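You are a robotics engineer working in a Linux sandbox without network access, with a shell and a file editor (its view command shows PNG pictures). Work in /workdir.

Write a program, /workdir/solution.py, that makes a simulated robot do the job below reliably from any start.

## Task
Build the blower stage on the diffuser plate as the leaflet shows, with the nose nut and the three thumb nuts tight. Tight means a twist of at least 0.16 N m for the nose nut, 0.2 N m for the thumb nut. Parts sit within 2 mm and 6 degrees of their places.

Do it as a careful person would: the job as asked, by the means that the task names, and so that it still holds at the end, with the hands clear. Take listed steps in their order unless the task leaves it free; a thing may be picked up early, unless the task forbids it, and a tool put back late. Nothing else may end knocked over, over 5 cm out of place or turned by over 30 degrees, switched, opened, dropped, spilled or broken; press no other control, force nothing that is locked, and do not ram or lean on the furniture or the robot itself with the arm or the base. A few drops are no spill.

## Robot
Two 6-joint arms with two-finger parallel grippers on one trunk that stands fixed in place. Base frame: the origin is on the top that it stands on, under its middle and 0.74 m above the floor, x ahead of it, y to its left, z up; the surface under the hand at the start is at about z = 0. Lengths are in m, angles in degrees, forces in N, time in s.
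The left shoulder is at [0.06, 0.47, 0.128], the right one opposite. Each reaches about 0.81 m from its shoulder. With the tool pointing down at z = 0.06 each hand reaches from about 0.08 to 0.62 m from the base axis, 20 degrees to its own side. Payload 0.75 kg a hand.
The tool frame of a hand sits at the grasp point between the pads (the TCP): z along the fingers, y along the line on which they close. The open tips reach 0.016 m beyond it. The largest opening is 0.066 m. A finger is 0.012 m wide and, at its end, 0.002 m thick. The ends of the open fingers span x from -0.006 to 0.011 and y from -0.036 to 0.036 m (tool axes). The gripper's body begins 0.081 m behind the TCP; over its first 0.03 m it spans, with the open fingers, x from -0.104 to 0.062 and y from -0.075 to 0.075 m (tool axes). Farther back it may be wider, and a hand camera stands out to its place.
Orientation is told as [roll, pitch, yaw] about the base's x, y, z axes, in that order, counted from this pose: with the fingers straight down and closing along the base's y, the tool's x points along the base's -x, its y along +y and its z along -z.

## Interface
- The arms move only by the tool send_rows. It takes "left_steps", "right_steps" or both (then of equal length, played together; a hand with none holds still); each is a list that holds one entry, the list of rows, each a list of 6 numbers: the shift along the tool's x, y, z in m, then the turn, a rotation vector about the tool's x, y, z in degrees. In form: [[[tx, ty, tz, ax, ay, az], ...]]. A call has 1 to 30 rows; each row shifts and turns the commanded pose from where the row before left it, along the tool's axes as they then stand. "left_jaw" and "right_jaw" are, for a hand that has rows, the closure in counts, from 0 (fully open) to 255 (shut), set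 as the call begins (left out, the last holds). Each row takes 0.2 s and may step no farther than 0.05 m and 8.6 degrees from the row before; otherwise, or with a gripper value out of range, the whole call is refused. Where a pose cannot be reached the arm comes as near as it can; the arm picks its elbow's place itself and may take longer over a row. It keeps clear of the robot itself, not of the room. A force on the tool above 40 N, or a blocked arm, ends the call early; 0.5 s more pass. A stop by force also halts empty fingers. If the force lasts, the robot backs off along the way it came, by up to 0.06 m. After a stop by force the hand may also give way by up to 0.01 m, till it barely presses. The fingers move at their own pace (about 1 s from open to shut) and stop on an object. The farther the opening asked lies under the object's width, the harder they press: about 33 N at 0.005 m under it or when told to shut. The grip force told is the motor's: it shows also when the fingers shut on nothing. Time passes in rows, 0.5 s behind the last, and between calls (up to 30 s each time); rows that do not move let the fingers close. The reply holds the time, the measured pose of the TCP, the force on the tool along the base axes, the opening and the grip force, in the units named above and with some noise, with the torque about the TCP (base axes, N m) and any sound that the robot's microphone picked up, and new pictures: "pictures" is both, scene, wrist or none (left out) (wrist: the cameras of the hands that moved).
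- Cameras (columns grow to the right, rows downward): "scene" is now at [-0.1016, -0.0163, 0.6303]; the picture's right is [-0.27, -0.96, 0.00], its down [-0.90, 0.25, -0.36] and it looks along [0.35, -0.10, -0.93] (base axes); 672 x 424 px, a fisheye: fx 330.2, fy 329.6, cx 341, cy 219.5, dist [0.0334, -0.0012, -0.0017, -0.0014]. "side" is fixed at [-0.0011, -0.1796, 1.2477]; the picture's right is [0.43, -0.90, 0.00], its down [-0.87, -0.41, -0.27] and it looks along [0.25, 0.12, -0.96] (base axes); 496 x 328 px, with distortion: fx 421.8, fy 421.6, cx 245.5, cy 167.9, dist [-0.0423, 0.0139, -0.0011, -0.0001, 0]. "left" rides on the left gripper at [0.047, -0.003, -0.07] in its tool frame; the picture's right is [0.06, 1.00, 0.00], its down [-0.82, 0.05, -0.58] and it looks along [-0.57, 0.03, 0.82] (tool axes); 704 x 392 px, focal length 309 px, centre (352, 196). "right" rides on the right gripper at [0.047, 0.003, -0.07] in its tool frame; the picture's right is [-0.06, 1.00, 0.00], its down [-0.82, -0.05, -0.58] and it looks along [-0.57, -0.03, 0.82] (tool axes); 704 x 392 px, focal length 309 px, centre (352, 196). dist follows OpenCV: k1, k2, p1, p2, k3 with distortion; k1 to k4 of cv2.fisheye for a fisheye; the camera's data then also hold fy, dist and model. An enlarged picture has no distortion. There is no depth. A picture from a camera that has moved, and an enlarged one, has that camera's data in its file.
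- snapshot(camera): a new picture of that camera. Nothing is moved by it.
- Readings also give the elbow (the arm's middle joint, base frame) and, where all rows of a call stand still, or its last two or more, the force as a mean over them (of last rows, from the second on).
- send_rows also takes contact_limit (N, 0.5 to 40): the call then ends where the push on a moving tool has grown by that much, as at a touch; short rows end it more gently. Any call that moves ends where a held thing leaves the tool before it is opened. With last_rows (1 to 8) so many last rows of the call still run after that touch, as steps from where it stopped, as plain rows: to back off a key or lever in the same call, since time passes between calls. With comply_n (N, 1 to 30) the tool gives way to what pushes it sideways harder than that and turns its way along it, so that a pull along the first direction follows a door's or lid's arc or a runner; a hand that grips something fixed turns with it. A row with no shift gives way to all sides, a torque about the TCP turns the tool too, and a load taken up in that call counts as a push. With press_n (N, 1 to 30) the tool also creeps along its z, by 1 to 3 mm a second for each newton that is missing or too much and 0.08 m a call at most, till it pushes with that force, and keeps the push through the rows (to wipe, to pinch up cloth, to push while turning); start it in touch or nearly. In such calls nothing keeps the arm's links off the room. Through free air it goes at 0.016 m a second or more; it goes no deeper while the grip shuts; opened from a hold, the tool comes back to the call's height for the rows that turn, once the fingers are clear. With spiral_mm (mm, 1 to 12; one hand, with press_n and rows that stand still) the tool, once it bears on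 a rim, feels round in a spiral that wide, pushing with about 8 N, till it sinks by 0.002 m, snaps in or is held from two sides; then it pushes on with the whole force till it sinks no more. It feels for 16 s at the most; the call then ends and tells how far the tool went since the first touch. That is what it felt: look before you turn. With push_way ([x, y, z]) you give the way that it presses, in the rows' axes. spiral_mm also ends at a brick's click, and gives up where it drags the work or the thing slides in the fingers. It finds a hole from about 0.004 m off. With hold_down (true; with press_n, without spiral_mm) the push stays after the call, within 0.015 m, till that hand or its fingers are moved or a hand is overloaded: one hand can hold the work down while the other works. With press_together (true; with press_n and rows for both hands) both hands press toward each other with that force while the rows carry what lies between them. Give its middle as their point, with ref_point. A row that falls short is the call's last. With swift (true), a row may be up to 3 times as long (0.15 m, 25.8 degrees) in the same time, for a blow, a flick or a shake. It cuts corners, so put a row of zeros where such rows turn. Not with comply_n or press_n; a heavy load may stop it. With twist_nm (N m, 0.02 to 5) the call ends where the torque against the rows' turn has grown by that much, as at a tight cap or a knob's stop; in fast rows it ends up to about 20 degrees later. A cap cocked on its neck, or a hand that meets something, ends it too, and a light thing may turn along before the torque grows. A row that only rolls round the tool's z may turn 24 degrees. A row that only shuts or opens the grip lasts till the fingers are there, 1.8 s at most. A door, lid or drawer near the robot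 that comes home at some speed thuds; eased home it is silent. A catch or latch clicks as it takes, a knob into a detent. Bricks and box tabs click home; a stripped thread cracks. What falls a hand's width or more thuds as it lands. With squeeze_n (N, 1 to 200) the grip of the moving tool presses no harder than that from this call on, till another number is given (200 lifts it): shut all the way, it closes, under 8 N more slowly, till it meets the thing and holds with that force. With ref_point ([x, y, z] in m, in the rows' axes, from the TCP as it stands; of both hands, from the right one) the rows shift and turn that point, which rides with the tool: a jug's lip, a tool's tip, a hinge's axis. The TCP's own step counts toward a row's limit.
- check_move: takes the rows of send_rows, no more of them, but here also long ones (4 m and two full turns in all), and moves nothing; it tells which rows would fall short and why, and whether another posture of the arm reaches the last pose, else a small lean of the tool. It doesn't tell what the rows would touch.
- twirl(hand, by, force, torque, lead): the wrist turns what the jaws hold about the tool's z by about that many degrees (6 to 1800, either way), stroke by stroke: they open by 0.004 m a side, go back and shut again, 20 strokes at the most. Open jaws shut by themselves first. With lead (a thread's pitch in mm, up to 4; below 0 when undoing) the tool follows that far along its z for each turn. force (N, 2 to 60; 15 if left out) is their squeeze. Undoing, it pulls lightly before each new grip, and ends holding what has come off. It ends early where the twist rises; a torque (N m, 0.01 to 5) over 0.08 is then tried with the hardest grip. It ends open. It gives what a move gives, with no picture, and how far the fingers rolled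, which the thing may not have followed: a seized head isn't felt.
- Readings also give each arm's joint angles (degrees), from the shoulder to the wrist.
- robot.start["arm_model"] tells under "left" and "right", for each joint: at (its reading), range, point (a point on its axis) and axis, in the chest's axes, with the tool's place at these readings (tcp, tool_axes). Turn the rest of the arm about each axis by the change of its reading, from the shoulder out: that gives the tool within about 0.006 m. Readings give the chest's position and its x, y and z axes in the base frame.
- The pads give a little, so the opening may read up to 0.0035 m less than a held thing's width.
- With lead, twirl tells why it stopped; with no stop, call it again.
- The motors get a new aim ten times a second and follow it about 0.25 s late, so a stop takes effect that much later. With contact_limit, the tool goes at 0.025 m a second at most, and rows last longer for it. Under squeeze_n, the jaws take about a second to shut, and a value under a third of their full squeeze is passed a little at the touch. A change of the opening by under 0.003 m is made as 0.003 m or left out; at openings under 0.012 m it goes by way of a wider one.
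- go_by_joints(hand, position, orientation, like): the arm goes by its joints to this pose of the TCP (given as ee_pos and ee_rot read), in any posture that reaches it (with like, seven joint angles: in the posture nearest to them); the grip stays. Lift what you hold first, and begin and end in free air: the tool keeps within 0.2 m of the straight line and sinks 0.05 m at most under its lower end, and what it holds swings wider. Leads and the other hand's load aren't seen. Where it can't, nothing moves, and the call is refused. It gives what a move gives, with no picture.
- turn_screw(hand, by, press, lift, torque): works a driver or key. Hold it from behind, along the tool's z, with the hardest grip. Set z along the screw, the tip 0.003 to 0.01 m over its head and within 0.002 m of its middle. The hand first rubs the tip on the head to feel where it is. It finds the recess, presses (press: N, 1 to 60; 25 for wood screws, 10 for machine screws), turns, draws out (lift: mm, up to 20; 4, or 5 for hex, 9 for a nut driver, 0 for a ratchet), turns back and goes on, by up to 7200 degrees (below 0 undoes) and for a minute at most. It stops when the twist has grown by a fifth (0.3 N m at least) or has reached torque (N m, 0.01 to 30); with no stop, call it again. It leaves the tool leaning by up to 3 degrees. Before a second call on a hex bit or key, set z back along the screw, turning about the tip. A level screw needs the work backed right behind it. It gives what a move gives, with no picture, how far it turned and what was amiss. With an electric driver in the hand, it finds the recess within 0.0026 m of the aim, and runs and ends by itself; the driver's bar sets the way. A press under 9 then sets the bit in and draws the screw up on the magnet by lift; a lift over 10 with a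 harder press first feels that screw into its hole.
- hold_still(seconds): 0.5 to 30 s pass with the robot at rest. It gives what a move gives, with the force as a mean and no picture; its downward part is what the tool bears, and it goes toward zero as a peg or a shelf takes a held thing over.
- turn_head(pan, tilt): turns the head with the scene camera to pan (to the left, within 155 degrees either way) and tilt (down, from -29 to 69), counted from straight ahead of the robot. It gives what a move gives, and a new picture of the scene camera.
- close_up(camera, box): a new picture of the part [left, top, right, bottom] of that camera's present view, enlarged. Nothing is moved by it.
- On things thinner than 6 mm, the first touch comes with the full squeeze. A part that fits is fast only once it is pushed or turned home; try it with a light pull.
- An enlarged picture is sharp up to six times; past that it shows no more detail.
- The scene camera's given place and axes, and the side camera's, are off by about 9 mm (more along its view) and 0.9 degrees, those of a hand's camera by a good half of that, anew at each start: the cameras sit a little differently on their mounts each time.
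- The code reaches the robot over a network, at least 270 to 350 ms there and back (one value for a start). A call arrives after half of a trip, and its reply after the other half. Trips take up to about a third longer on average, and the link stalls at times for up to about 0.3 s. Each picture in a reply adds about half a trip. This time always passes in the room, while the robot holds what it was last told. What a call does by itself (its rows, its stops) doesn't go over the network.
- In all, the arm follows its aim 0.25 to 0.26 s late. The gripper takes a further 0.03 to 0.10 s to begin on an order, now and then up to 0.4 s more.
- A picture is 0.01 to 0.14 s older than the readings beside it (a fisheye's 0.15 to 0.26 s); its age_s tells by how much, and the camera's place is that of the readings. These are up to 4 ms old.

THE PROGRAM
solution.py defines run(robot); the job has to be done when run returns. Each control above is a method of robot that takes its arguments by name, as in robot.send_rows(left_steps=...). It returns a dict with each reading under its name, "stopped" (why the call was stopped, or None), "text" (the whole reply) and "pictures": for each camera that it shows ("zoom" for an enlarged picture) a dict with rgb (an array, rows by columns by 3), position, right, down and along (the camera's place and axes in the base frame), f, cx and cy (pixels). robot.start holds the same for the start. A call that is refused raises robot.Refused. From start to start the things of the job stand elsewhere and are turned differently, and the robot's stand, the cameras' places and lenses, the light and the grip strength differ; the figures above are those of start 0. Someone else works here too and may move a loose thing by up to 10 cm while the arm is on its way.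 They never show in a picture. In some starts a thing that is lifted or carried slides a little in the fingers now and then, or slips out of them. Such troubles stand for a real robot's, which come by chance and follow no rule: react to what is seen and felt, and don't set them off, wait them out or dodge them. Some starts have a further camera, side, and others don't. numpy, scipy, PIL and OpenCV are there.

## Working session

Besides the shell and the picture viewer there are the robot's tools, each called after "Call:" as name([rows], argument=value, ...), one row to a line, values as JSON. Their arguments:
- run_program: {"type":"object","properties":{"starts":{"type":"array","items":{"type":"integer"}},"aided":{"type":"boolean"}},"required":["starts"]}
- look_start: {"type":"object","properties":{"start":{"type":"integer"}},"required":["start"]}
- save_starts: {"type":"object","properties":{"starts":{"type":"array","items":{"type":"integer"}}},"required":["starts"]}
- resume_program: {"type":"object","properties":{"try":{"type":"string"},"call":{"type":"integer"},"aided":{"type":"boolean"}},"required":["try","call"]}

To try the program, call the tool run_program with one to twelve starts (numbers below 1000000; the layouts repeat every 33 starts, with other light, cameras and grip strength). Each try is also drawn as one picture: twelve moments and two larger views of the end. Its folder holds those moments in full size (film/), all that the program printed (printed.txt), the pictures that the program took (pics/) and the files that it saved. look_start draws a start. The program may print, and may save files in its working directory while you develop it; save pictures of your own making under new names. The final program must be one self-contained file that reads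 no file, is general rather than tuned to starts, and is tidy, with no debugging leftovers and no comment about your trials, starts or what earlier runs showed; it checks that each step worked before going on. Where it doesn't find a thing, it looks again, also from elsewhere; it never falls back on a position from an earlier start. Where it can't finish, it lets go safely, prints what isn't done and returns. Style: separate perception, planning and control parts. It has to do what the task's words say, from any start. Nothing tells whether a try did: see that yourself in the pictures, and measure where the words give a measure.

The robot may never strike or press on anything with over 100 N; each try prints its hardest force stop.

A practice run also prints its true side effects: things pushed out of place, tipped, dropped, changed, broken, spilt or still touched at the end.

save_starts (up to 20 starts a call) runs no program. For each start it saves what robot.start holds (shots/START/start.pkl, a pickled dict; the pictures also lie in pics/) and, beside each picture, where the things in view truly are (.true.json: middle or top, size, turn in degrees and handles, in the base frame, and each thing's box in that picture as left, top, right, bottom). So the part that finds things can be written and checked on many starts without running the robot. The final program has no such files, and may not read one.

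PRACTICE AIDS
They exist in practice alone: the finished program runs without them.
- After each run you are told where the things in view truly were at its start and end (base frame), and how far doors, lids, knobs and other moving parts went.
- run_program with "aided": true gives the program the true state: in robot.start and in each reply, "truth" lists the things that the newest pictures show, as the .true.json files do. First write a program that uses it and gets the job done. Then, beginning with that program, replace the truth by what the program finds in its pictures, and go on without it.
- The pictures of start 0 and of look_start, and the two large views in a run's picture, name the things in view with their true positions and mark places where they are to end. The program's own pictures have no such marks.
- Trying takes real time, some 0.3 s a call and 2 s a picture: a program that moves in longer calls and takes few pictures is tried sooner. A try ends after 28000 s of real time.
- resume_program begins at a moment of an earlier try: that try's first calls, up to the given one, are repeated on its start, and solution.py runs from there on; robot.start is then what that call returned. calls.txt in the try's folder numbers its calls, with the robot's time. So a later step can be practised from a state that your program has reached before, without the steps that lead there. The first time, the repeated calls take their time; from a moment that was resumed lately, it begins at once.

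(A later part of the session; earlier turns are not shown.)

Call:
run_program(starts=[1,2,4,6,8,9,11,14,18,21,22,26])

```text
start 1: the program ran to its end; ended at 2071 s after 767 calls; force stops 10, the hardest at 58 N; side effects: none; picture: runs/040_start1/film.png
truly, at the start (base frame, m): diffuser vane middle [0.159, 0.129, 0.011], turned 115.0 degrees; diffuser vane middle [0.39, 0.185, 0.011], turned 157.0 degrees; diffuser vane middle [0.203, -0.273, 0.011], turned -135.0 degrees; diffuser vane middle [0.335, -0.288, 0.011], turned 170.0 degrees; diffuser vane middle [0.139, 0.359, 0.011], turned 85.0 degrees; diffuser vane middle [0.451, -0.113, 0.011], turned 93.0 degrees; diffuser vane middle [0.253, 0.426, 0.011], turned 24.0 degrees; diffuser vane middle [0.097, 0.123, 0.011], turned -132.0 degrees; diffuser vane middle [0.352, 0.022, 0.011], turned -1.0 degrees; shaft collar middle [0.193, 0.188, 0.005], turned 50.0 degrees; labyrinth seal middle [0.368, 0.1, 0.006], turned 41.0 degrees; stage impeller middle [0.436, 0.283, 0.023], turned -126.0 degrees; inlet shroud middle [0.441, -0.496, 0.023], turned 102.0 degrees; spacer sleeve middle [0.151, -0.38, 0.008], turned -77.0 degrees; spacer sleeve middle [0.268, -0.4, 0.008], turned -30.0 degrees; spacer sleeve middle [0.384, -0.235, 0.008], turned -124.0 degrees
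truly, at the end (base frame, m): diffuser vane middle [0.278, -0.152, 0.055], turned -65.0 degrees; diffuser vane middle [0.254, -0.077, 0.055], turned -145.0 degrees; diffuser vane middle [0.323, -0.041, 0.055], turned 135.0 degrees; diffuser vane middle [0.357, -0.063, 0.055], turned 95.0 degrees; diffuser vane middle [0.282, -0.047, 0.055], turned 175.0 degrees; diffuser vane middle [0.317, -0.16, 0.055], turned -25.0 degrees; diffuser vane middle [0.253, -0.118, 0.055], turned -105.0 degrees; diffuser vane middle [0.354, -0.141, 0.055], turned 15.0 degrees; diffuser vane middle [0.37, -0.102, 0.055], turned 55.0 degrees; shaft collar middle [0.193, 0.188, 0.005], turned 50.0 degrees; labyrinth seal middle [0.368, 0.1, 0.006], turned 41.0 degrees; stage impeller middle [0.436, 0.283, 0.023], turned -126.0 degrees; inlet shroud middle [0.441, -0.496, 0.023], turned 102.0 degrees; spacer sleeve middle [0.151, -0.38, 0.008], turned -77.0 degrees; spacer sleeve middle [0.268, -0.4, 0.008], turned -30.0 degrees; spacer sleeve middle [0.384, -0.235, 0.008], turned -124.0 degrees
  2066 #766 KIND diffuser vane done lacks False
clock 2071.3 calls 768 pics 262 real 5671 cpu 133 seated 9

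start 2: the program ran to its end; ended at 74 s after 19 calls; force stops 0; side effects: none; picture: runs/040_start2/film.png
truly, at the start (base frame, m): diffuser vane middle [0.338, 0.149, 0.011], turned 3.0 degrees; diffuser vane middle [0.258, 0.164, 0.011], turned -100.0 degrees; diffuser vane middle [0.345, 0.228, 0.011], turned -121.0 degrees; diffuser vane middle [0.413, 0.145, 0.011], turned -133.0 degrees; diffuser vane middle [0.291, 0.223, 0.011], turned -77.0 degrees; diffuser vane middle [0.389, 0.091, 0.011], turned 25.0 degrees; diffuser vane middle [0.393, -0.202, 0.011], turned -133.0 degrees; diffuser vane middle [0.409, 0.299, 0.011], turned 44.0 degrees; diffuser vane middle [0.332, 0.095, 0.011], turned -75.0 degrees; shaft collar middle [0.454, 0.049, 0.005], turned -56.0 degrees; labyrinth seal middle [0.147, 0.19, 0.006], turned -13.0 degrees; stage impeller middle [0.048, 0.256, 0.023], turned 125.0 degrees; inlet shroud middle [0.402, -0.495, 0.023], turned 163.0 degrees; spacer sleeve middle [0.168, -0.365, 0.008], turned -12.0 degrees; spacer sleeve middle [0.128, -0.013, 0.008], turned 177.0 degrees; nose nut middle [0.397, 0.355, 0.011], turned 165.0 degrees
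truly, at the end (base frame, m): diffuser vane middle [0.338, 0.149, 0.011], turned 3.0 degrees; diffuser vane middle [0.258, 0.164, 0.011], turned -100.0 degrees; diffuser vane middle [0.345, 0.228, 0.011], turned -121.0 degrees; diffuser vane middle [0.413, 0.145, 0.011], turned -133.0 degrees; diffuser vane middle [0.291, 0.223, 0.011], turned -77.0 degrees; diffuser vane middle [0.389, 0.091, 0.011], turned 25.0 degrees; diffuser vane middle [0.393, -0.202, 0.011], turned -133.0 degrees; diffuser vane middle [0.409, 0.299, 0.011], turned 44.0 degrees; diffuser vane middle [0.332, 0.095, 0.011], turned -75.0 degrees; shaft collar middle [0.454, 0.049, 0.005], turned -56.0 degrees; labyrinth seal middle [0.147, 0.19, 0.006], turned -13.0 degrees; stage impeller middle [0.048, 0.256, 0.023], turned 125.0 degrees; inlet shroud middle [0.402, -0.495, 0.023], turned 163.0 degrees; spacer sleeve middle [0.168, -0.365, 0.008], turned -12.0 degrees; spacer sleeve middle [0.128, -0.013, 0.008], turned 177.0 degrees; spacer sleeve middle [0.255, -0.186, 0.008], turned -178.0 degrees
979, in get_bearings
    self.eyes.sight_plate(arm, self.look_from(arm, joints))
                               ~~~~~~~~~~~~~~^^^^^^^^^^^^^
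  File "solution.py", line 1957, in look_from
    self.travel(arm, goal, pictures="wrist")
    ~~~~~~~~~~~^^^^^^^^^^^^^^^^^^^^^^^^^^^^^
  File "solution.py", line 1954, in travel
    arm.follow(self.path(arm, goal), 0.03 if self.load else 0.04, **options)
               ~~~~~~~~~^^^^^^^^^^^
  File "solution.py", line 1950, in path
    raise Trouble(f"no free way was found for the {arm.side} arm")
<run_path>.Trouble: no free way was found for the right arm

clock 74.1 calls 20 pics 13 real 269 cpu 4 seated 0

start 4: the program ran to its end; ended at 1415 s after 549 calls; force stops 0; side effects: none; picture: runs/040_start4/film.png
truly, at the start (base frame, m): diffuser vane middle [0.252, -0.163, 0.011], turned -135.0 degrees; diffuser vane middle [0.222, 0.499, 0.011], turned 141.0 degrees; diffuser vane middle [0.472, 0.165, 0.011], turned 145.0 degrees; diffuser vane middle [0.339, 0.262, 0.011], turned -180.0 degrees; diffuser vane middle [0.162, 0.039, 0.011], turned -72.0 degrees; diffuser vane middle [0.508, 0.295, 0.011], turned -109.0 degrees; diffuser vane middle [0.485, 0.062, 0.011], turned 119.0 degrees; diffuser vane middle [0.267, 0.395, 0.011], turned -61.0 degrees; diffuser vane middle [0.279, 0.327, 0.011], turned -132.0 degrees; shaft collar middle [0.284, 0.191, 0.005], turned 167.0 degrees; labyrinth seal middle [0.108, 0.321, 0.006], turned -73.0 degrees; stage impeller middle [0.432, 0.485, 0.023], turned 119.0 degrees; inlet shroud middle [0.467, -0.404, 0.023], turned -112.0 degrees; spacer sleeve middle [0.308, 0.138, 0.008], turned -116.0 degrees; spacer sleeve middle [0.185, -0.242, 0.008], turned -112.0 degrees; spacer sleeve middle [0.269, -0.209, 0.008], turned 34.0 degrees
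truly, at the end (base frame, m): diffuser vane middle [0.319, -0.059, 0.055], turned -25.0 degrees; diffuser vane middle [0.358, 0.037, 0.055], turned 95.0 degrees; diffuser vane middle [0.282, 0.053, 0.055], turned 175.0 degrees; diffuser vane middle [0.252, -0.018, 0.055], turned -105.0 degrees; diffuser vane middle [0.254, 0.023, 0.055], turned -145.0 degrees; diffuser vane middle [0.278, -0.052, 0.055], turned -65.0 degrees; diffuser vane middle [0.37, -0.002, 0.055], turned 55.0 degrees; diffuser vane middle [0.323, 0.06, 0.055], turned 135.0 degrees; diffuser vane middle [0.354, -0.04, 0.055], turned 15.0 degrees; shaft collar middle [0.284, 0.191, 0.005], turned 167.0 degrees; labyrinth seal middle [0.108, 0.321, 0.006], turned -73.0 degrees; stage impeller middle [0.432, 0.485, 0.023], turned 119.0 degrees; inlet shroud middle [0.467, -0.404, 0.023], turned -112.0 degrees; spacer sleeve middle [0.308, 0.138, 0.008], turned -116.0 degrees; spacer sleeve middle [0.185, -0.242, 0.008], turned -112.0 degrees; spacer sleeve middle [0.269, -0.209, 0.008], turned 34.0 degrees
  1406 #547 KIND diffuser vane done lacks False
clock 1414.8 calls 550 pics 183 real 4061 cpu 113 seated 9

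start 6: the program ran to its end; ended at 907 s after 410 calls; force stops 26, the hardest at 58 N; side effects: none; picture: runs/040_start6/film.png
truly, at the start (base frame, m): diffuser vane middle [0.467, 0.082, 0.011], turned 160.0 degrees; diffuser vane middle [0.469, 0.197, 0.011], turned 151.0 degrees; diffuser vane middle [0.299, 0.288, 0.011], turned 111.0 degrees; diffuser vane middle [0.288, 0.087, 0.011], turned -104.0 degrees; diffuser vane middle [0.438, 0.42, 0.011], turned 32.0 degrees; diffuser vane middle [0.286, 0.149, 0.011], turned -82.0 degrees; diffuser vane middle [0.167, 0.055, 0.011], turned -80.0 degrees; diffuser vane middle [0.479, -0.13, 0.011], turned 156.0 degrees; diffuser vane middle [0.242, 0.05, 0.011], turned -74.0 degrees; shaft collar middle [0.288, 0.209, 0.005], turned -8.0 degrees; labyrinth seal middle [0.41, 0.092, 0.006], turned 5.0 degrees; stage impeller middle [0.41, 0.3, 0.023], turned -129.0 degrees; inlet shroud middle [0.437, -0.459, 0.023], turned -83.0 degrees; spacer sleeve middle [0.451, -0.188, 0.008], turned 33.0 degrees; spacer sleeve middle [0.405, -0.249, 0.008], turned -74.0 degrees; spacer sleeve middle [0.158, -0.561, 0.008], turned 24.0 degrees
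truly, at the end (base frame, m): diffuser vane middle [0.445, 0.013, 0.004], turned -48.0 degrees; diffuser vane middle [0.37, -0.103, 0.055], turned 55.0 degrees; diffuser vane middle [0.253, -0.119, 0.055], turned -105.0 degrees; diffuser vane middle [0.282, -0.046, 0.055], turned 175.0 degrees; diffuser vane middle [0.323, -0.04, 0.055], turned 135.0 degrees; diffuser vane middle [0.293, -0.085, 0.039], turned -85.0 degrees; diffuser vane middle [0.319, -0.16, 0.055], turned -25.0 degrees; diffuser vane middle [0.358, -0.064, 0.055], turned 95.0 degrees; diffuser vane middle [0.242, 0.05, 0.011], turned -74.0 degrees; shaft collar middle [0.288, 0.209, 0.005], turned -8.0 degrees; labyrinth seal middle [0.41, 0.092, 0.006], turned 5.0 degrees; stage impeller middle [0.41, 0.3, 0.023], turned -129.0 degrees; inlet shroud middle [0.437, -0.459, 0.023], turned -83.0 degrees; spacer sleeve middle [0.451, -0.188, 0.008], turned 33.0 degrees; spacer sleeve middle [0.405, -0.249, 0.008], turned -74.0 degrees; spacer sleeve middle [0.158, -0.561, 0.008], turned 24.0 degrees
nds, **options)
    ~~~~~~~~~~~~^^^^^^^^^^^^^^^^^^^^^
  File "solution.py", line 1661, in command
    self._send(chunk, **options, **({"pictures": pictures} if pictures and not rows else {}))
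    ~~~~~~~~~~^^^^^^^^^^^^^^^^^^^^^^^^^^^^^^^^^^^^^^^^^^^^^^^^^^^^^^^^^^^^^^^^^^^^^^^^^^^^^^^
  File "solution.py", line 1642, in _send
    raise Trouble(f"the {self.side} arm was stopped: {reason}")
<run_path>.Trouble: the right arm was stopped: stopped in row 2 (right hand): the force on the tool passed its limit at 50 N (the readings are from after the stop); the commanded pose is now the measured one

clock 906.7 calls 411 pics 112 real 2909 cpu 46 seated 6

start 8: the program ran to its end; ended at 1746 s after 576 calls; force stops 0; side effects: none; picture: runs/040_start8/film.png
truly, at the start (base frame, m): diffuser vane middle [0.291, 0.131, 0.011], turned 57.0 degrees; diffuser vane middle [0.077, 0.075, 0.011], turned -64.0 degrees; diffuser vane middle [0.279, 0.053, 0.011], turned -136.0 degrees; diffuser vane middle [0.457, -0.204, 0.011], turned 29.0 degrees; diffuser vane middle [0.35, 0.074, 0.011], turned -116.0 degrees; diffuser vane middle [0.068, 0.339, 0.011], turned 1.0 degrees; diffuser vane middle [0.242, 0.216, 0.011], turned 114.0 degrees; diffuser vane middle [0.395, 0.144, 0.011], turned -150.0 degrees; diffuser vane middle [0.19, 0.358, 0.011], turned -161.0 degrees; shaft collar middle [0.479, 0.159, 0.005], turned -123.0 degrees; labyrinth seal middle [0.384, 0.418, 0.006], turned 113.0 degrees; stage impeller middle [0.351, 0.251, 0.023], turned 115.0 degrees; inlet shroud middle [0.461, -0.484, 0.023], turned 87.0 degrees; spacer sleeve middle [0.317, -0.443, 0.008], turned -124.0 degrees; spacer sleeve middle [0.119, -0.091, 0.008], turned -136.0 degrees; nose nut middle [0.459, -0.068, 0.011], turned 120.0 degrees
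truly, at the end (base frame, m): diffuser vane middle [0.282, -0.047, 0.055], turned 175.0 degrees; diffuser vane middle [0.278, -0.152, 0.055], turned -65.0 degrees; diffuser vane middle [0.322, -0.041, 0.055], turned 135.0 degrees; diffuser vane middle [0.318, -0.16, 0.055], turned -25.0 degrees; diffuser vane middle [0.116, 0.093, 0.004], turned -136.0 degrees; diffuser vane middle [0.354, -0.141, 0.055], turned 15.0 degrees; diffuser vane middle [0.371, -0.103, 0.055], turned 55.0 degrees; diffuser vane middle [0.254, -0.078, 0.055], turned -145.0 degrees; diffuser vane middle [0.395, -0.258, 0.004], turned -87.0 degrees; shaft collar middle [0.479, 0.159, 0.005], turned -123.0 degrees; labyrinth seal middle [0.384, 0.418, 0.006], turned 113.0 degrees; stage impeller middle [0.351, 0.251, 0.023], turned 115.0 degrees; inlet shroud middle [0.461, -0.484, 0.023], turned 87.0 degrees; spacer sleeve middle [0.317, -0.443, 0.008], turned -124.0 degrees; spacer sleeve middle [0.239, -0.25, 0.008], turned -102.0 degrees; nose nut middle [0.459, -0.068, 0.011], turned 120.0 degrees
  1737 #574 KIND diffuser vane GIVEN UP the diffuser vane is no longer where it was lacks True
clock 1745.7 calls 577 pics 218 real 4811 cpu 268 seated 7

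start 9: the program ran to its end; ended at 1421 s after 565 calls; force stops 22, the hardest at 52 N; side effects: none; picture: runs/040_start9/film.png
truly, at the start (base frame, m): diffuser vane middle [0.212, 0.142, 0.011], turned 79.0 degrees; diffuser vane middle [0.299, 0.081, 0.011], turned -159.0 degrees; diffuser vane middle [0.293, 0.375, 0.011], turned 145.0 degrees; diffuser vane middle [0.414, 0.003, 0.011], turned -21.0 degrees; diffuser vane middle [0.326, 0.133, 0.011], turned 23.0 degrees; diffuser vane middle [0.06, 0.184, 0.011], turned -60.0 degrees; diffuser vane middle [0.055, -0.094, 0.011], turned -113.0 degrees; diffuser vane middle [0.245, 0.036, 0.011], turned 168.0 degrees; diffuser vane middle [0.094, 0.038, 0.011], turned -70.0 degrees; shaft collar middle [0.175, 0.27, 0.005], turned 122.0 degrees; labyrinth seal middle [0.316, 0.293, 0.006], turned -148.0 degrees; stage impeller middle [0.487, 0.2, 0.023], turned 71.0 degrees; inlet shroud middle [0.332, -0.565, 0.023], turned -143.0 degrees; spacer sleeve middle [0.354, 0.069, 0.008], turned 87.0 degrees; spacer sleeve middle [0.431, -0.193, 0.008], turned 110.0 degrees; spacer sleeve middle [0.291, -0.405, 0.008], turned -89.0 degrees
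truly, at the end (base frame, m): diffuser vane middle [0.273, -0.041, 0.055], turned 134.0 degrees; diffuser vane middle [0.203, -0.119, 0.055], turned -105.0 degrees; diffuser vane middle [0.204, -0.077, 0.055], turned -145.0 degrees; diffuser vane middle [0.268, -0.16, 0.055], turned -25.0 degrees; diffuser vane middle [0.308, -0.064, 0.055], turned 95.0 degrees; diffuser vane middle [0.305, -0.141, 0.055], turned 15.0 degrees; diffuser vane middle [0.32, -0.103, 0.055], turned 55.0 degrees; diffuser vane middle [0.232, -0.046, 0.055], turned 175.0 degrees; diffuser vane middle [0.293, -0.107, 0.043], turned 90.0 degrees; shaft collar middle [0.175, 0.27, 0.005], turned 122.0 degrees; labyrinth seal middle [0.316, 0.293, 0.006], turned -148.0 degrees; stage impeller middle [0.487, 0.2, 0.023], turned 71.0 degrees; inlet shroud middle [0.332, -0.565, 0.023], turned -143.0 degrees; spacer sleeve middle [0.354, 0.069, 0.008], turned 87.0 degrees; spacer sleeve middle [0.431, -0.193, 0.008], turned 110.0 degrees; spacer sleeve middle [0.291, -0.405, 0.008], turned -89.0 degrees
nds, **options)
    ~~~~~~~~~~~~^^^^^^^^^^^^^^^^^^^^^
  File "solution.py", line 1661, in command
    self._send(chunk, **options, **({"pictures": pictures} if pictures and not rows else {}))
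    ~~~~~~~~~~^^^^^^^^^^^^^^^^^^^^^^^^^^^^^^^^^^^^^^^^^^^^^^^^^^^^^^^^^^^^^^^^^^^^^^^^^^^^^^^
  File "solution.py", line 1642, in _send
    raise Trouble(f"the {self.side} arm was stopped: {reason}")
<run_path>.Trouble: the right arm was stopped: stopped in row 2 (right hand): the force on the tool passed its limit at 43 N (the readings are from after the stop); the commanded pose is now the measured one

clock 1420.8 calls 566 pics 161 real 4018 cpu 79 seated 8

start 11: the program ran to its end; ended at 3244 s after 1081 calls; force stops 0; side effects: none; picture: runs/040_start11/film.png
truly, at the start (base frame, m): diffuser vane middle [0.453, 0.173, 0.011], turned -113.0 degrees; diffuser vane middle [0.222, 0.406, 0.011], turned 28.0 degrees; diffuser vane middle [0.45, -0.073, 0.011], turned 59.0 degrees; diffuser vane middle [0.132, 0.049, 0.011], turned -26.0 degrees; diffuser vane middle [0.29, 0.212, 0.011], turned -157.0 degrees; diffuser vane middle [0.243, 0.282, 0.011], turned -50.0 degrees; diffuser vane middle [0.128, -0.044, 0.011], turned -95.0 degrees; diffuser vane middle [0.375, 0.177, 0.011], turned -161.0 degrees; diffuser vane middle [0.182, 0.287, 0.011], turned -139.0 degrees; shaft collar middle [0.381, 0.312, 0.005], turned 127.0 degrees; labyrinth seal middle [0.163, 0.172, 0.006], turned -112.0 degrees; stage impeller middle [0.529, 0.42, 0.023], turned 72.0 degrees; inlet shroud middle [0.384, -0.365, 0.023], turned -2.0 degrees; spacer sleeve middle [0.157, -0.373, 0.008], turned 65.0 degrees; spacer sleeve middle [0.109, -0.157, 0.008], turned -88.0 degrees; spacer sleeve middle [0.426, -0.136, 0.008], turned 39.0 degrees
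truly, at the end (base frame, m): diffuser vane middle [0.281, 0.006, 0.051], turned -122.0 degrees; diffuser vane middle [0.323, 0.06, 0.055], turned 135.0 degrees; diffuser vane middle [0.318, -0.06, 0.055], turned -25.0 degrees; diffuser vane middle [0.253, -0.019, 0.055], turned -105.0 degrees; diffuser vane middle [0.282, 0.054, 0.055], turned 175.0 degrees; diffuser vane middle [0.358, 0.036, 0.055], turned 95.0 degrees; diffuser vane middle [0.371, -0.002, 0.055], turned 55.0 degrees; diffuser vane middle [0.278, -0.052, 0.055], turned -65.0 degrees; diffuser vane middle [0.254, 0.023, 0.055], turned -146.0 degrees; shaft collar middle [0.381, 0.312, 0.005], turned 127.0 degrees; labyrinth seal middle [0.163, 0.172, 0.006], turned -112.0 degrees; stage impeller middle [0.529, 0.42, 0.023], turned 72.0 degrees; inlet shroud middle [0.384, -0.365, 0.023], turned -2.0 degrees; spacer sleeve middle [0.157, -0.373, 0.008], turned 65.0 degrees; spacer sleeve middle [0.109, -0.157, 0.008], turned -88.0 degrees; spacer sleeve middle [0.426, -0.136, 0.008], turned 39.0 degrees
  3238 #1080 KIND diffuser vane GIVEN UP no free way was found for the right arm lacks True
clock 3243.5 calls 1082 pics 663 real 8466 cpu 200 seated 8

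start 14: the program ran to its end; ended at 868 s after 359 calls; force stops 26, the hardest at 54 N; side effects: none; picture: runs/040_start14/film.png
truly, at the start (base frame, m): diffuser vane middle [0.398, 0.013, 0.011], turned -101.0 degrees; diffuser vane middle [0.004, 0.26, 0.011], turned 6.0 degrees; diffuser vane middle [0.068, 0.118, 0.011], turned -105.0 degrees; diffuser vane middle [0.148, -0.099, 0.011], turned 87.0 degrees; diffuser vane middle [0.392, 0.137, 0.011], turned -78.0 degrees; diffuser vane middle [0.489, 0.294, 0.011], turned -44.0 degrees; diffuser vane middle [0.163, 0.354, 0.011], turned -34.0 degrees; diffuser vane middle [0.352, 0.343, 0.011], turned 6.0 degrees; diffuser vane middle [0.302, 0.119, 0.011], turned 48.0 degrees; shaft collar middle [0.342, 0.392, 0.005], turned 102.0 degrees; labyrinth seal middle [0.335, 0.245, 0.006], turned 121.0 degrees; stage impeller middle [0.208, 0.242, 0.023], turned -127.0 degrees; inlet shroud middle [0.323, -0.48, 0.023], turned 66.0 degrees; spacer sleeve middle [0.118, -0.321, 0.008], turned -129.0 degrees; spacer sleeve middle [0.381, -0.199, 0.008], turned 179.0 degrees; spacer sleeve middle [0.12, 0.061, 0.008], turned 109.0 degrees
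truly, at the end (base frame, m): diffuser vane middle [0.398, 0.013, 0.011], turned -101.0 degrees; diffuser vane middle [0.308, -0.014, 0.055], turned 95.0 degrees; diffuser vane middle [0.251, -0.031, 0.039], turned 71.0 degrees; diffuser vane middle [0.148, -0.099, 0.011], turned 87.0 degrees; diffuser vane middle [0.392, 0.137, 0.011], turned -78.0 degrees; diffuser vane middle [0.204, -0.027, 0.055], turned -146.0 degrees; diffuser vane middle [0.163, 0.354, 0.011], turned -34.0 degrees; diffuser vane middle [0.232, 0.004, 0.055], turned 175.0 degrees; diffuser vane middle [0.321, -0.053, 0.055], turned 55.0 degrees; shaft collar middle [0.342, 0.392, 0.005], turned 102.0 degrees; labyrinth seal middle [0.335, 0.245, 0.006], turned 121.0 degrees; stage impeller middle [0.208, 0.242, 0.023], turned -127.0 degrees; inlet shroud middle [0.323, -0.48, 0.023], turned 66.0 degrees; spacer sleeve middle [0.118, -0.321, 0.008], turned -129.0 degrees; spacer sleeve middle [0.381, -0.199, 0.008], turned 179.0 degrees; spacer sleeve middle [0.12, 0.061, 0.008], turned 109.0 degrees
   861 #356 KIND diffuser vane GIVEN UP the right arm was stopped: stopped in row 2 (right hand): the force on
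clock 868.1 calls 360 pics 106 real 2721 cpu 34 seated 4

start 18: the program ran to its end; ended at 971 s after 421 calls; force stops 26, the hardest at 49 N; side effects: none; picture: runs/040_start18/film.png
truly, at the start (base frame, m): diffuser vane middle [0.147, 0.243, 0.011], turned 29.0 degrees; diffuser vane middle [0.16, 0.175, 0.011], turned -157.0 degrees; diffuser vane middle [0.221, 0.43, 0.011], turned -155.0 degrees; diffuser vane middle [0.198, 0.505, 0.011], turned -120.0 degrees; diffuser vane middle [0.278, 0.664, 0.011], turned -179.0 degrees; diffuser vane middle [0.096, 0.314, 0.011], turned 67.0 degrees; diffuser vane middle [0.115, 0.154, 0.011], turned -81.0 degrees; diffuser vane middle [0.446, 0.116, 0.011], turned 100.0 degrees; diffuser vane middle [0.371, 0.593, 0.011], turned -141.0 degrees; shaft collar middle [0.337, 0.492, 0.005], turned -97.0 degrees; labyrinth seal middle [0.323, 0.393, 0.006], turned 150.0 degrees; stage impeller middle [0.523, 0.477, 0.023], turned 24.0 degrees; inlet shroud middle [0.476, -0.243, 0.023], turned -8.0 degrees; spacer sleeve middle [0.222, -0.178, 0.008], turned -34.0 degrees; spacer sleeve middle [0.229, -0.105, 0.008], turned 59.0 degrees; nose nut middle [0.315, 0.31, 0.011], turned 21.0 degrees
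truly, at the end (base frame, m): diffuser vane middle [0.355, 0.06, 0.055], turned 15.0 degrees; diffuser vane middle [0.282, 0.154, 0.055], turned 175.0 degrees; diffuser vane middle [0.278, 0.05, 0.055], turned -65.0 degrees; diffuser vane middle [0.198, 0.505, 0.011], turned -120.0 degrees; diffuser vane middle [0.37, 0.098, 0.055], turned 55.0 degrees; diffuser vane middle [0.291, 0.114, 0.039], turned 4.0 degrees; diffuser vane middle [0.194, -0.103, 0.004], turned -163.0 degrees; diffuser vane middle [0.323, 0.159, 0.055], turned 135.0 degrees; diffuser vane middle [0.254, 0.123, 0.055], turned -145.0 degrees; shaft collar middle [0.337, 0.492, 0.005], turned -97.0 degrees; labyrinth seal middle [0.323, 0.393, 0.006], turned 150.0 degrees; stage impeller middle [0.523, 0.477, 0.023], turned 24.0 degrees; inlet shroud middle [0.476, -0.243, 0.023], turned -8.0 degrees; spacer sleeve middle [0.222, -0.178, 0.008], turned -34.0 degrees; spacer sleeve middle [0.229, -0.105, 0.008], turned 59.0 degrees; spacer sleeve middle [0.465, 0.16, 0.008], turned -169.0 degrees
mands, **options)
    ~~~~~~~~~~~~^^^^^^^^^^^^^^^^^^^^^
  File "solution.py", line 1661, in command
    self._send(chunk, **options, **({"pictures": pictures} if pictures and not rows else {}))
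    ~~~~~~~~~~^^^^^^^^^^^^^^^^^^^^^^^^^^^^^^^^^^^^^^^^^^^^^^^^^^^^^^^^^^^^^^^^^^^^^^^^^^^^^^^
  File "solution.py", line 1642, in _send
    raise Trouble(f"the {self.side} arm was stopped: {reason}")
<run_path>.Trouble: the left arm was stopped: stopped in row 2 (left hand): the force on the tool passed its limit at 46 N (the readings are from after the stop); the commanded pose is now the measured one

clock 971.2 calls 422 pics 118 real 2885 cpu 47 seated 6

start 21: the program ran to its end; ended at 593 s after 302 calls; force stops 27, the hardest at 51 N; side effects: stage plate is still touched; picture: runs/040_start21/film.png
truly, at the start (base frame, m): diffuser vane middle [0.169, 0.227, 0.011], turned 31.0 degrees; diffuser vane middle [0.075, 0.085, 0.011], turned -139.0 degrees; diffuser vane middle [0.199, 0.139, 0.011], turned 60.0 degrees; diffuser vane middle [0.4, -0.132, 0.011], turned -113.0 degrees; diffuser vane middle [0.483, 0.341, 0.011], turned -35.0 degrees; diffuser vane middle [0.277, 0.35, 0.011], turned -56.0 degrees; diffuser vane middle [0.055, -0.083, 0.011], turned -5.0 degrees; diffuser vane middle [0.184, 0.364, 0.011], turned -63.0 degrees; diffuser vane middle [0.25, 0.286, 0.011], turned 154.0 degrees; shaft collar middle [0.251, 0.132, 0.005], turned -27.0 degrees; labyrinth seal middle [0.324, 0.261, 0.006], turned -167.0 degrees; stage impeller middle [0.361, 0.139, 0.023], turned -101.0 degrees; inlet shroud middle [0.353, -0.381, 0.023], turned 177.0 degrees; spacer sleeve middle [0.124, -0.012, 0.008], turned 168.0 degrees; spacer sleeve middle [0.116, -0.055, 0.008], turned -24.0 degrees; spacer sleeve middle [0.171, -0.388, 0.008], turned 71.0 degrees
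truly, at the end (base frame, m): diffuser vane middle [0.251, -0.07, 0.038], turned 176.0 degrees; diffuser vane middle [0.075, 0.085, 0.011], turned -139.0 degrees; diffuser vane middle [0.307, -0.013, 0.055], turned 95.0 degrees; diffuser vane middle [0.273, 0.009, 0.055], turned 135.0 degrees; diffuser vane middle [0.232, 0.004, 0.055], turned 175.0 degrees; diffuser vane middle [0.277, 0.35, 0.011], turned -56.0 degrees; diffuser vane middle [0.055, -0.083, 0.011], turned -5.0 degrees; diffuser vane middle [0.184, 0.364, 0.011], turned -63.0 degrees; diffuser vane middle [0.204, -0.027, 0.055], turned -145.0 degrees; shaft collar middle [0.251, 0.132, 0.005], turned -27.0 degrees; labyrinth seal middle [0.324, 0.261, 0.006], turned -167.0 degrees; stage impeller middle [0.361, 0.139, 0.023], turned -101.0 degrees; inlet shroud middle [0.353, -0.381, 0.023], turned 177.0 degrees; spacer sleeve middle [0.124, -0.012, 0.008], turned 168.0 degrees; spacer sleeve middle [0.116, -0.055, 0.008], turned -24.0 degrees; spacer sleeve middle [0.171, -0.388, 0.008], turned 71.0 degrees
nds, **options)
    ~~~~~~~~~~~~^^^^^^^^^^^^^^^^^^^^^
  File "solution.py", line 1661, in command
    self._send(chunk, **options, **({"pictures": pictures} if pictures and not rows else {}))
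    ~~~~~~~~~~^^^^^^^^^^^^^^^^^^^^^^^^^^^^^^^^^^^^^^^^^^^^^^^^^^^^^^^^^^^^^^^^^^^^^^^^^^^^^^^
  File "solution.py", line 1642, in _send
    raise Trouble(f"the {self.side} arm was stopped: {reason}")
<run_path>.Trouble: the right arm was stopped: stopped in row 2 (right hand): the force on the tool passed its limit at 44 N (the readings are from after the stop); the commanded pose is now the measured one

clock 592.8 calls 303 pics 75 real 1919 cpu 28 seated 4

start 22: the program ran to its end; ended at 606 s after 288 calls; force stops 27, the hardest at 52 N; side effects: none; picture: runs/040_start22/film.png
truly, at the start (base frame, m): diffuser vane middle [0.202, 0.222, 0.011], turned 4.0 degrees; diffuser vane middle [0.387, 0.369, 0.011], turned 100.0 degrees; diffuser vane middle [0.38, 0.501, 0.011], turned -57.0 degrees; diffuser vane middle [0.331, 0.44, 0.011], turned 151.0 degrees; diffuser vane middle [0.359, 0.309, 0.011], turned 8.0 degrees; diffuser vane middle [0.121, 0.137, 0.011], turned -22.0 degrees; diffuser vane middle [0.47, 0.273, 0.011], turned -149.0 degrees; diffuser vane middle [0.46, 0.074, 0.011], turned -168.0 degrees; diffuser vane middle [0.236, 0.312, 0.011], turned -161.0 degrees; shaft collar middle [0.303, 0.277, 0.005], turned -63.0 degrees; labyrinth seal middle [0.135, 0.352, 0.006], turned -147.0 degrees; stage impeller middle [0.461, 0.45, 0.023], turned -14.0 degrees; inlet shroud middle [0.218, -0.323, 0.023], turned 178.0 degrees; spacer sleeve middle [0.26, 0.262, 0.008], turned -39.0 degrees; spacer sleeve middle [0.066, 0.023, 0.008], turned 3.0 degrees; spacer sleeve middle [0.341, -0.087, 0.008], turned -106.0 degrees
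truly, at the end (base frame, m): diffuser vane middle [0.355, 0.059, 0.055], turned 15.0 degrees; diffuser vane middle [0.387, 0.369, 0.011], turned 100.0 degrees; diffuser vane middle [0.38, 0.501, 0.011], turned -57.0 degrees; diffuser vane middle [0.331, 0.44, 0.011], turned 151.0 degrees; diffuser vane middle [0.316, 0.124, 0.036], turned -172.0 degrees; diffuser vane middle [0.37, 0.098, 0.055], turned 55.0 degrees; diffuser vane middle [0.282, 0.154, 0.055], turned 175.0 degrees; diffuser vane middle [0.46, 0.074, 0.011], turned -168.0 degrees; diffuser vane middle [0.254, 0.123, 0.055], turned -145.0 degrees; shaft collar middle [0.303, 0.277, 0.005], turned -63.0 degrees; labyrinth seal middle [0.135, 0.352, 0.006], turned -147.0 degrees; stage impeller middle [0.461, 0.45, 0.023], turned -14.0 degrees; inlet shroud middle [0.218, -0.323, 0.023], turned 178.0 degrees; spacer sleeve middle [0.26, 0.262, 0.008], turned -39.0 degrees; spacer sleeve middle [0.066, 0.023, 0.008], turned 3.0 degrees; spacer sleeve middle [0.341, -0.087, 0.008], turned -106.0 degrees
mands, **options)
    ~~~~~~~~~~~~^^^^^^^^^^^^^^^^^^^^^
  File "solution.py", line 1661, in command
    self._send(chunk, **options, **({"pictures": pictures} if pictures and not rows else {}))
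    ~~~~~~~~~~^^^^^^^^^^^^^^^^^^^^^^^^^^^^^^^^^^^^^^^^^^^^^^^^^^^^^^^^^^^^^^^^^^^^^^^^^^^^^^^
  File "solution.py", line 1642, in _send
    raise Trouble(f"the {self.side} arm was stopped: {reason}")
<run_path>.Trouble: the left arm was stopped: stopped in row 2 (left hand): the force on the tool passed its limit at 45 N (the readings are from after the stop); the commanded pose is now the measured one

clock 605.5 calls 289 pics 84 real 1990 cpu 28 seated 4

start 26: the program ran to its end; ended at 859 s after 401 calls; force stops 26, the hardest at 50 N; side effects: none; picture: runs/040_start26/film.png
truly, at the start (base frame, m): diffuser vane middle [0.331, 0.397, 0.011], turned 105.0 degrees; diffuser vane middle [0.16, -0.015, 0.011], turned -38.0 degrees; diffuser vane middle [0.257, 0.234, 0.011], turned -61.0 degrees; diffuser vane middle [0.169, 0.144, 0.011], turned -88.0 degrees; diffuser vane middle [0.254, 0.31, 0.011], turned -80.0 degrees; diffuser vane middle [0.457, 0.054, 0.011], turned 128.0 degrees; diffuser vane middle [0.412, 0.133, 0.011], turned 126.0 degrees; diffuser vane middle [0.354, 0.277, 0.011], turned -173.0 degrees; diffuser vane middle [0.494, 0.216, 0.011], turned 125.0 degrees; shaft collar middle [0.16, 0.049, 0.005], turned 127.0 degrees; labyrinth seal middle [0.067, 0.103, 0.006], turned -156.0 degrees; stage impeller middle [0.5, 0.413, 0.023], turned 89.0 degrees; inlet shroud middle [0.351, -0.392, 0.023], turned -109.0 degrees; spacer sleeve middle [0.34, -0.183, 0.008], turned 76.0 degrees; spacer sleeve middle [0.374, -0.14, 0.008], turned 36.0 degrees; spacer sleeve middle [0.13, -0.254, 0.008], turned 153.0 degrees
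truly, at the end (base frame, m): diffuser vane middle [0.331, 0.397, 0.011], turned 105.0 degrees; diffuser vane middle [0.318, -0.06, 0.055], turned -25.0 degrees; diffuser vane middle [0.282, 0.054, 0.055], turned 175.0 degrees; diffuser vane middle [0.254, 0.023, 0.055], turned -145.0 degrees; diffuser vane middle [0.382, 0.204, 0.004], turned 88.0 degrees; diffuser vane middle [0.303, 0.022, 0.039], turned -116.0 degrees; diffuser vane middle [0.37, -0.003, 0.055], turned 55.0 degrees; diffuser vane middle [0.278, -0.051, 0.055], turned -65.0 degrees; diffuser vane middle [0.323, 0.06, 0.055], turned 135.0 degrees; shaft collar middle [0.16, 0.049, 0.005], turned 127.0 degrees; labyrinth seal middle [0.067, 0.103, 0.006], turned -156.0 degrees; stage impeller middle [0.5, 0.413, 0.023], turned 89.0 degrees; inlet shroud middle [0.351, -0.392, 0.023], turned -109.0 degrees; spacer sleeve middle [0.34, -0.183, 0.008], turned 76.0 degrees; spacer sleeve middle [0.374, -0.14, 0.008], turned 36.0 degrees; spacer sleeve middle [0.13, -0.254, 0.008], turned 153.0 degrees
mands, **options)
    ~~~~~~~~~~~~^^^^^^^^^^^^^^^^^^^^^
  File "solution.py", line 1661, in command
    self._send(chunk, **options, **({"pictures": pictures} if pictures and not rows else {}))
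    ~~~~~~~~~~^^^^^^^^^^^^^^^^^^^^^^^^^^^^^^^^^^^^^^^^^^^^^^^^^^^^^^^^^^^^^^^^^^^^^^^^^^^^^^^
  File "solution.py", line 1642, in _send
    raise Trouble(f"the {self.side} arm was stopped: {reason}")
<run_path>.Trouble: the left arm was stopped: stopped in row 3 (left hand): the force on the tool passed its limit at 40 N (the readings are from after the stop); the commanded pose is now the measured one

clock 858.4 calls 402 pics 104 real 2554 cpu 50 seated 6
```

```bash
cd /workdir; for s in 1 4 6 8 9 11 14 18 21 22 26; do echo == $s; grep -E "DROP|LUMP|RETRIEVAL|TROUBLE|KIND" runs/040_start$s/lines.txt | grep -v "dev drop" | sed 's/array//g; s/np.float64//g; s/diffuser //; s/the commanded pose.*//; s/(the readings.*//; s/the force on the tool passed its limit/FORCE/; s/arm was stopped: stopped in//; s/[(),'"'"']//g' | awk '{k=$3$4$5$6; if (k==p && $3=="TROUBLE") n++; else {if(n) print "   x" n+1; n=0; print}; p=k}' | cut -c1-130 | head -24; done
```

```text
== 1
   374 #157 DROP vane [ -8.  88. 107.]
   504 #219 DROP vane [-27.  55. 111.]
   636 #251 LUMP vane hint [-27.  54. 138.] [-28.  47.  43.] yaw 27 size [23. 40. 23.] tips 2.5 v 84 94 state 11
   636 #251 RETRIEVAL None
   748 #279 LUMP vane hint [-28.  47.  55.] [-27.  47.  46.] yaw 31 size [22. 40. 20.] tips 1.5 v 106 116 state 13
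   748 #279 RETRIEVAL right lean 0 spin 90 w 23 cost 27.3
   926 #359 DROP vane [  3.  26. 140.]
  1037 #387 LUMP vane hint [  4.  28. 167.] [15. 24. 32.] yaw 14 size [38. 26. 30.] tips 7.0 v 137 147 state 20
  1037 #387 RETRIEVAL right lean -7 spin 18 w 34 cost 37.3
  1062 #397 TROUBLE the fingers missed the vane
  1175 #423 LUMP vane hint [15. 24. 47.] [16. 18. 32.] yaw 73 size [28. 43. 18.] tips 1.5 v 157 167 state 22
  1175 #423 RETRIEVAL right lean -3 spin 342 w 45 cost 35.3
  1194 #433 TROUBLE the right  row 2 right hand: FORCE at 47 N 
   x10
  1351 #501 LUMP vane hint [10. 14. 82.] [17. 20. 32.] yaw 68 size [28. 43. 16.] tips 1.5 v 181 191 state 24
  1351 #501 RETRIEVAL right lean -3 spin 342 w 47 cost 35.6
  1378 #513 TROUBLE the right  row 3 right hand: FORCE at 58 N 
  1507 #542 LUMP vane hint [10. 12. 71.] [18. 19. 32.] yaw 72 size [28. 43. 16.] tips 1.5 v 200 210 state 26
  1507 #542 RETRIEVAL right lean -3 spin 342 w 45 cost 35.4
  1767 #658 DROP vane [ 10.  17. 138.]
  1905 #691 LUMP vane hint [ 14.  15. 163.] [21.  5. 32.] yaw 14 size [38. 27. 20.] tips 4.0 v 239 249 state 35
  1905 #691 RETRIEVAL right lean 0 spin 0 w 28 cost 4.8
  2066 #766 KIND vane done lacks False
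== 4
   143 #48 TROUBLE the vane is no longer where it was
   319 #145 DROP vane [-28. 321.  61.]
   422 #203 DROP vane [ 63.   8. 110.]
   540 #232 LUMP vane hint [ 62.   8. 135.] [ 77. -35.  50.] yaw 72 size [21. 39. 12.] tips 1.5 v 76 86 state 13
   540 #232 RETRIEVAL right lean 0 spin 90 w 22 cost 27.2
   714 #306 DROP vane [-11.  40. 140.]
   842 #336 LUMP vane hint [ -8.  40. 164.] [-3. 24. 32.] yaw 90 size [39. 27. 26.] tips 5.5 v 107 117 state 20
   842 #336 RETRIEVAL right lean -7 spin 0 w 27 cost 4.8
  1064 #442 DROP vane [-51. -17. 111.]
  1188 #472 LUMP vane hint [-55. -14. 135.] [-47.   7.  42.] yaw 38 size [42. 21. 24.] tips 4.0 v 145 155 state 29
  1188 #472 RETRIEVAL None
  1300 #497 LUMP vane hint [-47.   7.  55.] [-47.   6.  43.] yaw 36 size [41. 23. 23.] tips 5.5 v 164 174 state 31
  1300 #497 RETRIEVAL left lean 0 spin 270 w 41 cost 29.1
  1406 #547 KIND vane done lacks False
== 6
   308 #142 DROP vane [ 26.  61. 118.]
   473 #223 DROP vane [-38. -19. 108.]
   608 #257 LUMP vane hint [-36. -19. 133.] [-22. -12.  32.] yaw 24 size [24. 42. 18.] tips 1.5 v 79 89 state 12
   608 #257 RETRIEVAL right lean 0 spin 0 w 43 cost 29.3
   634 #269 TROUBLE the right  row 2 right hand: FORCE at 48 N 
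   x2
   764 #305 LUMP vane hint [-11.  -5.  64.] [-23.  10.  32.] yaw 90 size [44. 24. 18.] tips 1.5 v 101 111 state 14
   764 #305 RETRIEVAL right lean -3 spin 72 w 47 cost 35.6
   798 #318 TROUBLE the right  row 2 right hand: FORCE at 58 N 
== 8
   376 #161 DROP vane [-17.  66. 111.]
   491 #188 LUMP vane hint [-17.  62. 137.] [-58.  57.  50.] yaw 86 size [23. 39. 16.] tips 1.5 v 68 78 state 7
   491 #188 RETRIEVAL left lean 0 spin 270 w 23 cost 27.3
   693 #283 DROP vane [ 40.  45. 107.]
   795 #308 LUMP vane hint [ 43.  44. 134.] [76. 40. 50.] yaw 58 size [39. 22. 15.] tips 1.5 v 99 109 state 14
   795 #308 RETRIEVAL right lean 0 spin 0 w 22 cost 27.2
   939 #366 TROUBLE the vane is no longer where it was
   x20
  1620 #538 LUMP vane hint [-189.  187.    4.] [-186.  177.    0.] yaw 45 size [27.  3.  9.] tips 1.5 v 194 204 state 58
  1620 #538 RETRIEVAL right lean 0 spin 0 w 4 cost 0.4
  1640 #545 TROUBLE a finger landed on something at the vane
  1670 #555 TROUBLE the vane is no longer where it was
   x4
  1737 #574 KIND vane GIVEN UP the diffuser vane is no longer where it was lacks True
== 9
   209 #65 TROUBLE the vane is no longer where it was
   392 #163 DROP vane [  3.  70. 135.]
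   513 #224 DROP vane [  8.  67. 134.]
   653 #258 LUMP vane hint [  9.  67. 161.] [38. 56. 50.] yaw 6 size [22. 38. 10.] tips 1.5 v 88 98 state 13
   653 #258 RETRIEVAL right lean 0 spin 0 w 39 cost 28.9
   668 #263 TROUBLE the fingers missed the vane
   841 #302 LUMP vane hint [38. 56. 55.] [39. 43. 50.] yaw 90 size [39. 24. 13.] tips 1.5 v 110 120 state 15
   841 #302 RETRIEVAL right lean 0 spin 0 w 24 cost 27.4
  1004 #368 DROP vane [-67. -39. 112.]
  1167 #441 DROP vane [-44.  53. 110.]
  1286 #470 LUMP vane hint [-39.  52. 132.] [30. 13. 32.] yaw 18 size [20. 43. 27.] tips 1.5 v 150 160 state 26
  1286 #470 RETRIEVAL right lean 33 spin 180 w 44 cost 34.9
  1313 #481 TROUBLE the right  row 2 right hand: FORCE at 47 N 
== 11
   326 #150 DROP vane [-64. -18. 108.]
   465 #186 LUMP vane hint [-62. -17. 131.] [-48.  -8.  43.] yaw 39 size [24. 41. 20.] tips 2.5 v 78 88 state 7
   465 #186 RETRIEVAL None
   596 #215 LUMP vane hint [-48.  -8.  54.] [-49.  -8.  45.] yaw 39 size [24. 41. 18.] tips 2.5 v 99 109 state 9
   596 #215 RETRIEVAL right lean 0 spin 90 w 24 cost 27.4
   752 #288 DROP vane [ 45.  50. 141.]
   895 #356 DROP vane [ 44. -65. 111.]
  1098 #455 DROP vane [-64.  15. 141.]
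  1234 #492 TROUBLE no free way was found for the right arm
   x23
  3238 #1080 KIND vane GIVEN UP no free way was found for the right arm lacks True
== 14
   438 #172 DROP vane [ -2. -34. 138.]
   559 #202 LUMP vane hint [ -0. -32. 162.] [-15.  18.  32.] yaw 59 size [49. 26. 20.] tips 1.5 v 76 86 state 7
   559 #202 RETRIEVAL right lean -3 spin 72 w 51 cost 36.0
   593 #217 TROUBLE the right  row 2 right hand: FORCE at 54 N 
   x13
   772 #293 LUMP vane hint [-17.  12.  70.] [-14.  19.  32.] yaw 81 size [42. 24. 18.] tips 1.5 v 95 105 state 9
   772 #293 RETRIEVAL right lean -3 spin 18 w 32 cost 34.1
   799 #305 TROUBLE the right  row 2 right hand: FORCE at 46 N 
   x13
   861 #356 KIND vane GIVEN UP the right  row 2 right hand: FORCE at 40 N 
== 18
   394 #157 DROP vane [-10. -58.  81.]
   506 #182 LUMP vane hint [-12. -60. 107.] [ 14. -71.  50.] yaw 53 size [14. 22. 36.] tips 1.5 v 75 85 state 7
   506 #182 RETRIEVAL left lean 0 spin 270 w 14 cost 26.4
   694 #279 DROP vane [-60. -21. 112.]
   826 #310 LUMP vane hint [-56. -22. 137.] [-15.  14.  32.] yaw 14 size [42. 27. 20.] tips 1.5 v 107 117 state 14
   826 #310 RETRIEVAL left lean 12 spin 288 w 46 cost 35.7
   850 #321 TROUBLE the left  row 2 left hand: FORCE at 48 N 
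== 21
   310 #153 DROP vane [ 40.  33. 111.]
   444 #185 LUMP vane hint [ 43.  31. 139.] [ 12. -19.  32.] yaw 76 size [43. 24. 18.] tips 2.5 v 64 74 state 7
   444 #185 RETRIEVAL right lean 0 spin 18 w 32 cost 34.1
   470 #198 TROUBLE the right  row 2 right hand: FORCE at 44 N 
== 22
   338 #143 DROP vane [ 37.  -2. 139.]
   445 #172 LUMP vane hint [ 34.  -5. 165.] [-2. 27. 32.] yaw 15 size [42. 29. 15.] tips 1.5 v 73 83 state 7
   445 #172 RETRIEVAL left lean 12 spin 270 w 42 cost 29.4
   476 #184 TROUBLE the left  row 2 left hand: FORCE at 52 N 
== 26
   309 #143 DROP vane [ 16.  85. 110.]
   429 #172 LUMP vane hint [ 13.  80. 137.] [20. 77. 50.] yaw 59 size [14. 38. 22.] tips 1.5 v 63 73 state 7
   429 #172 RETRIEVAL left lean 0 spin 270 w 15 cost 26.5
   558 #242 DROP vane [ 65.  14. 136.]
   676 #271 LUMP vane hint [ 63.  12. 160.] [-18.  17.  32.] yaw 59 size [42. 25. 21.] tips 1.5 v 93 103 state 13
   676 #271 RETRIEVAL left lean 12 spin 270 w 43 cost 29.6
   704 #282 TROUBLE the left  row 4 left hand: FORCE at 50 N 
```

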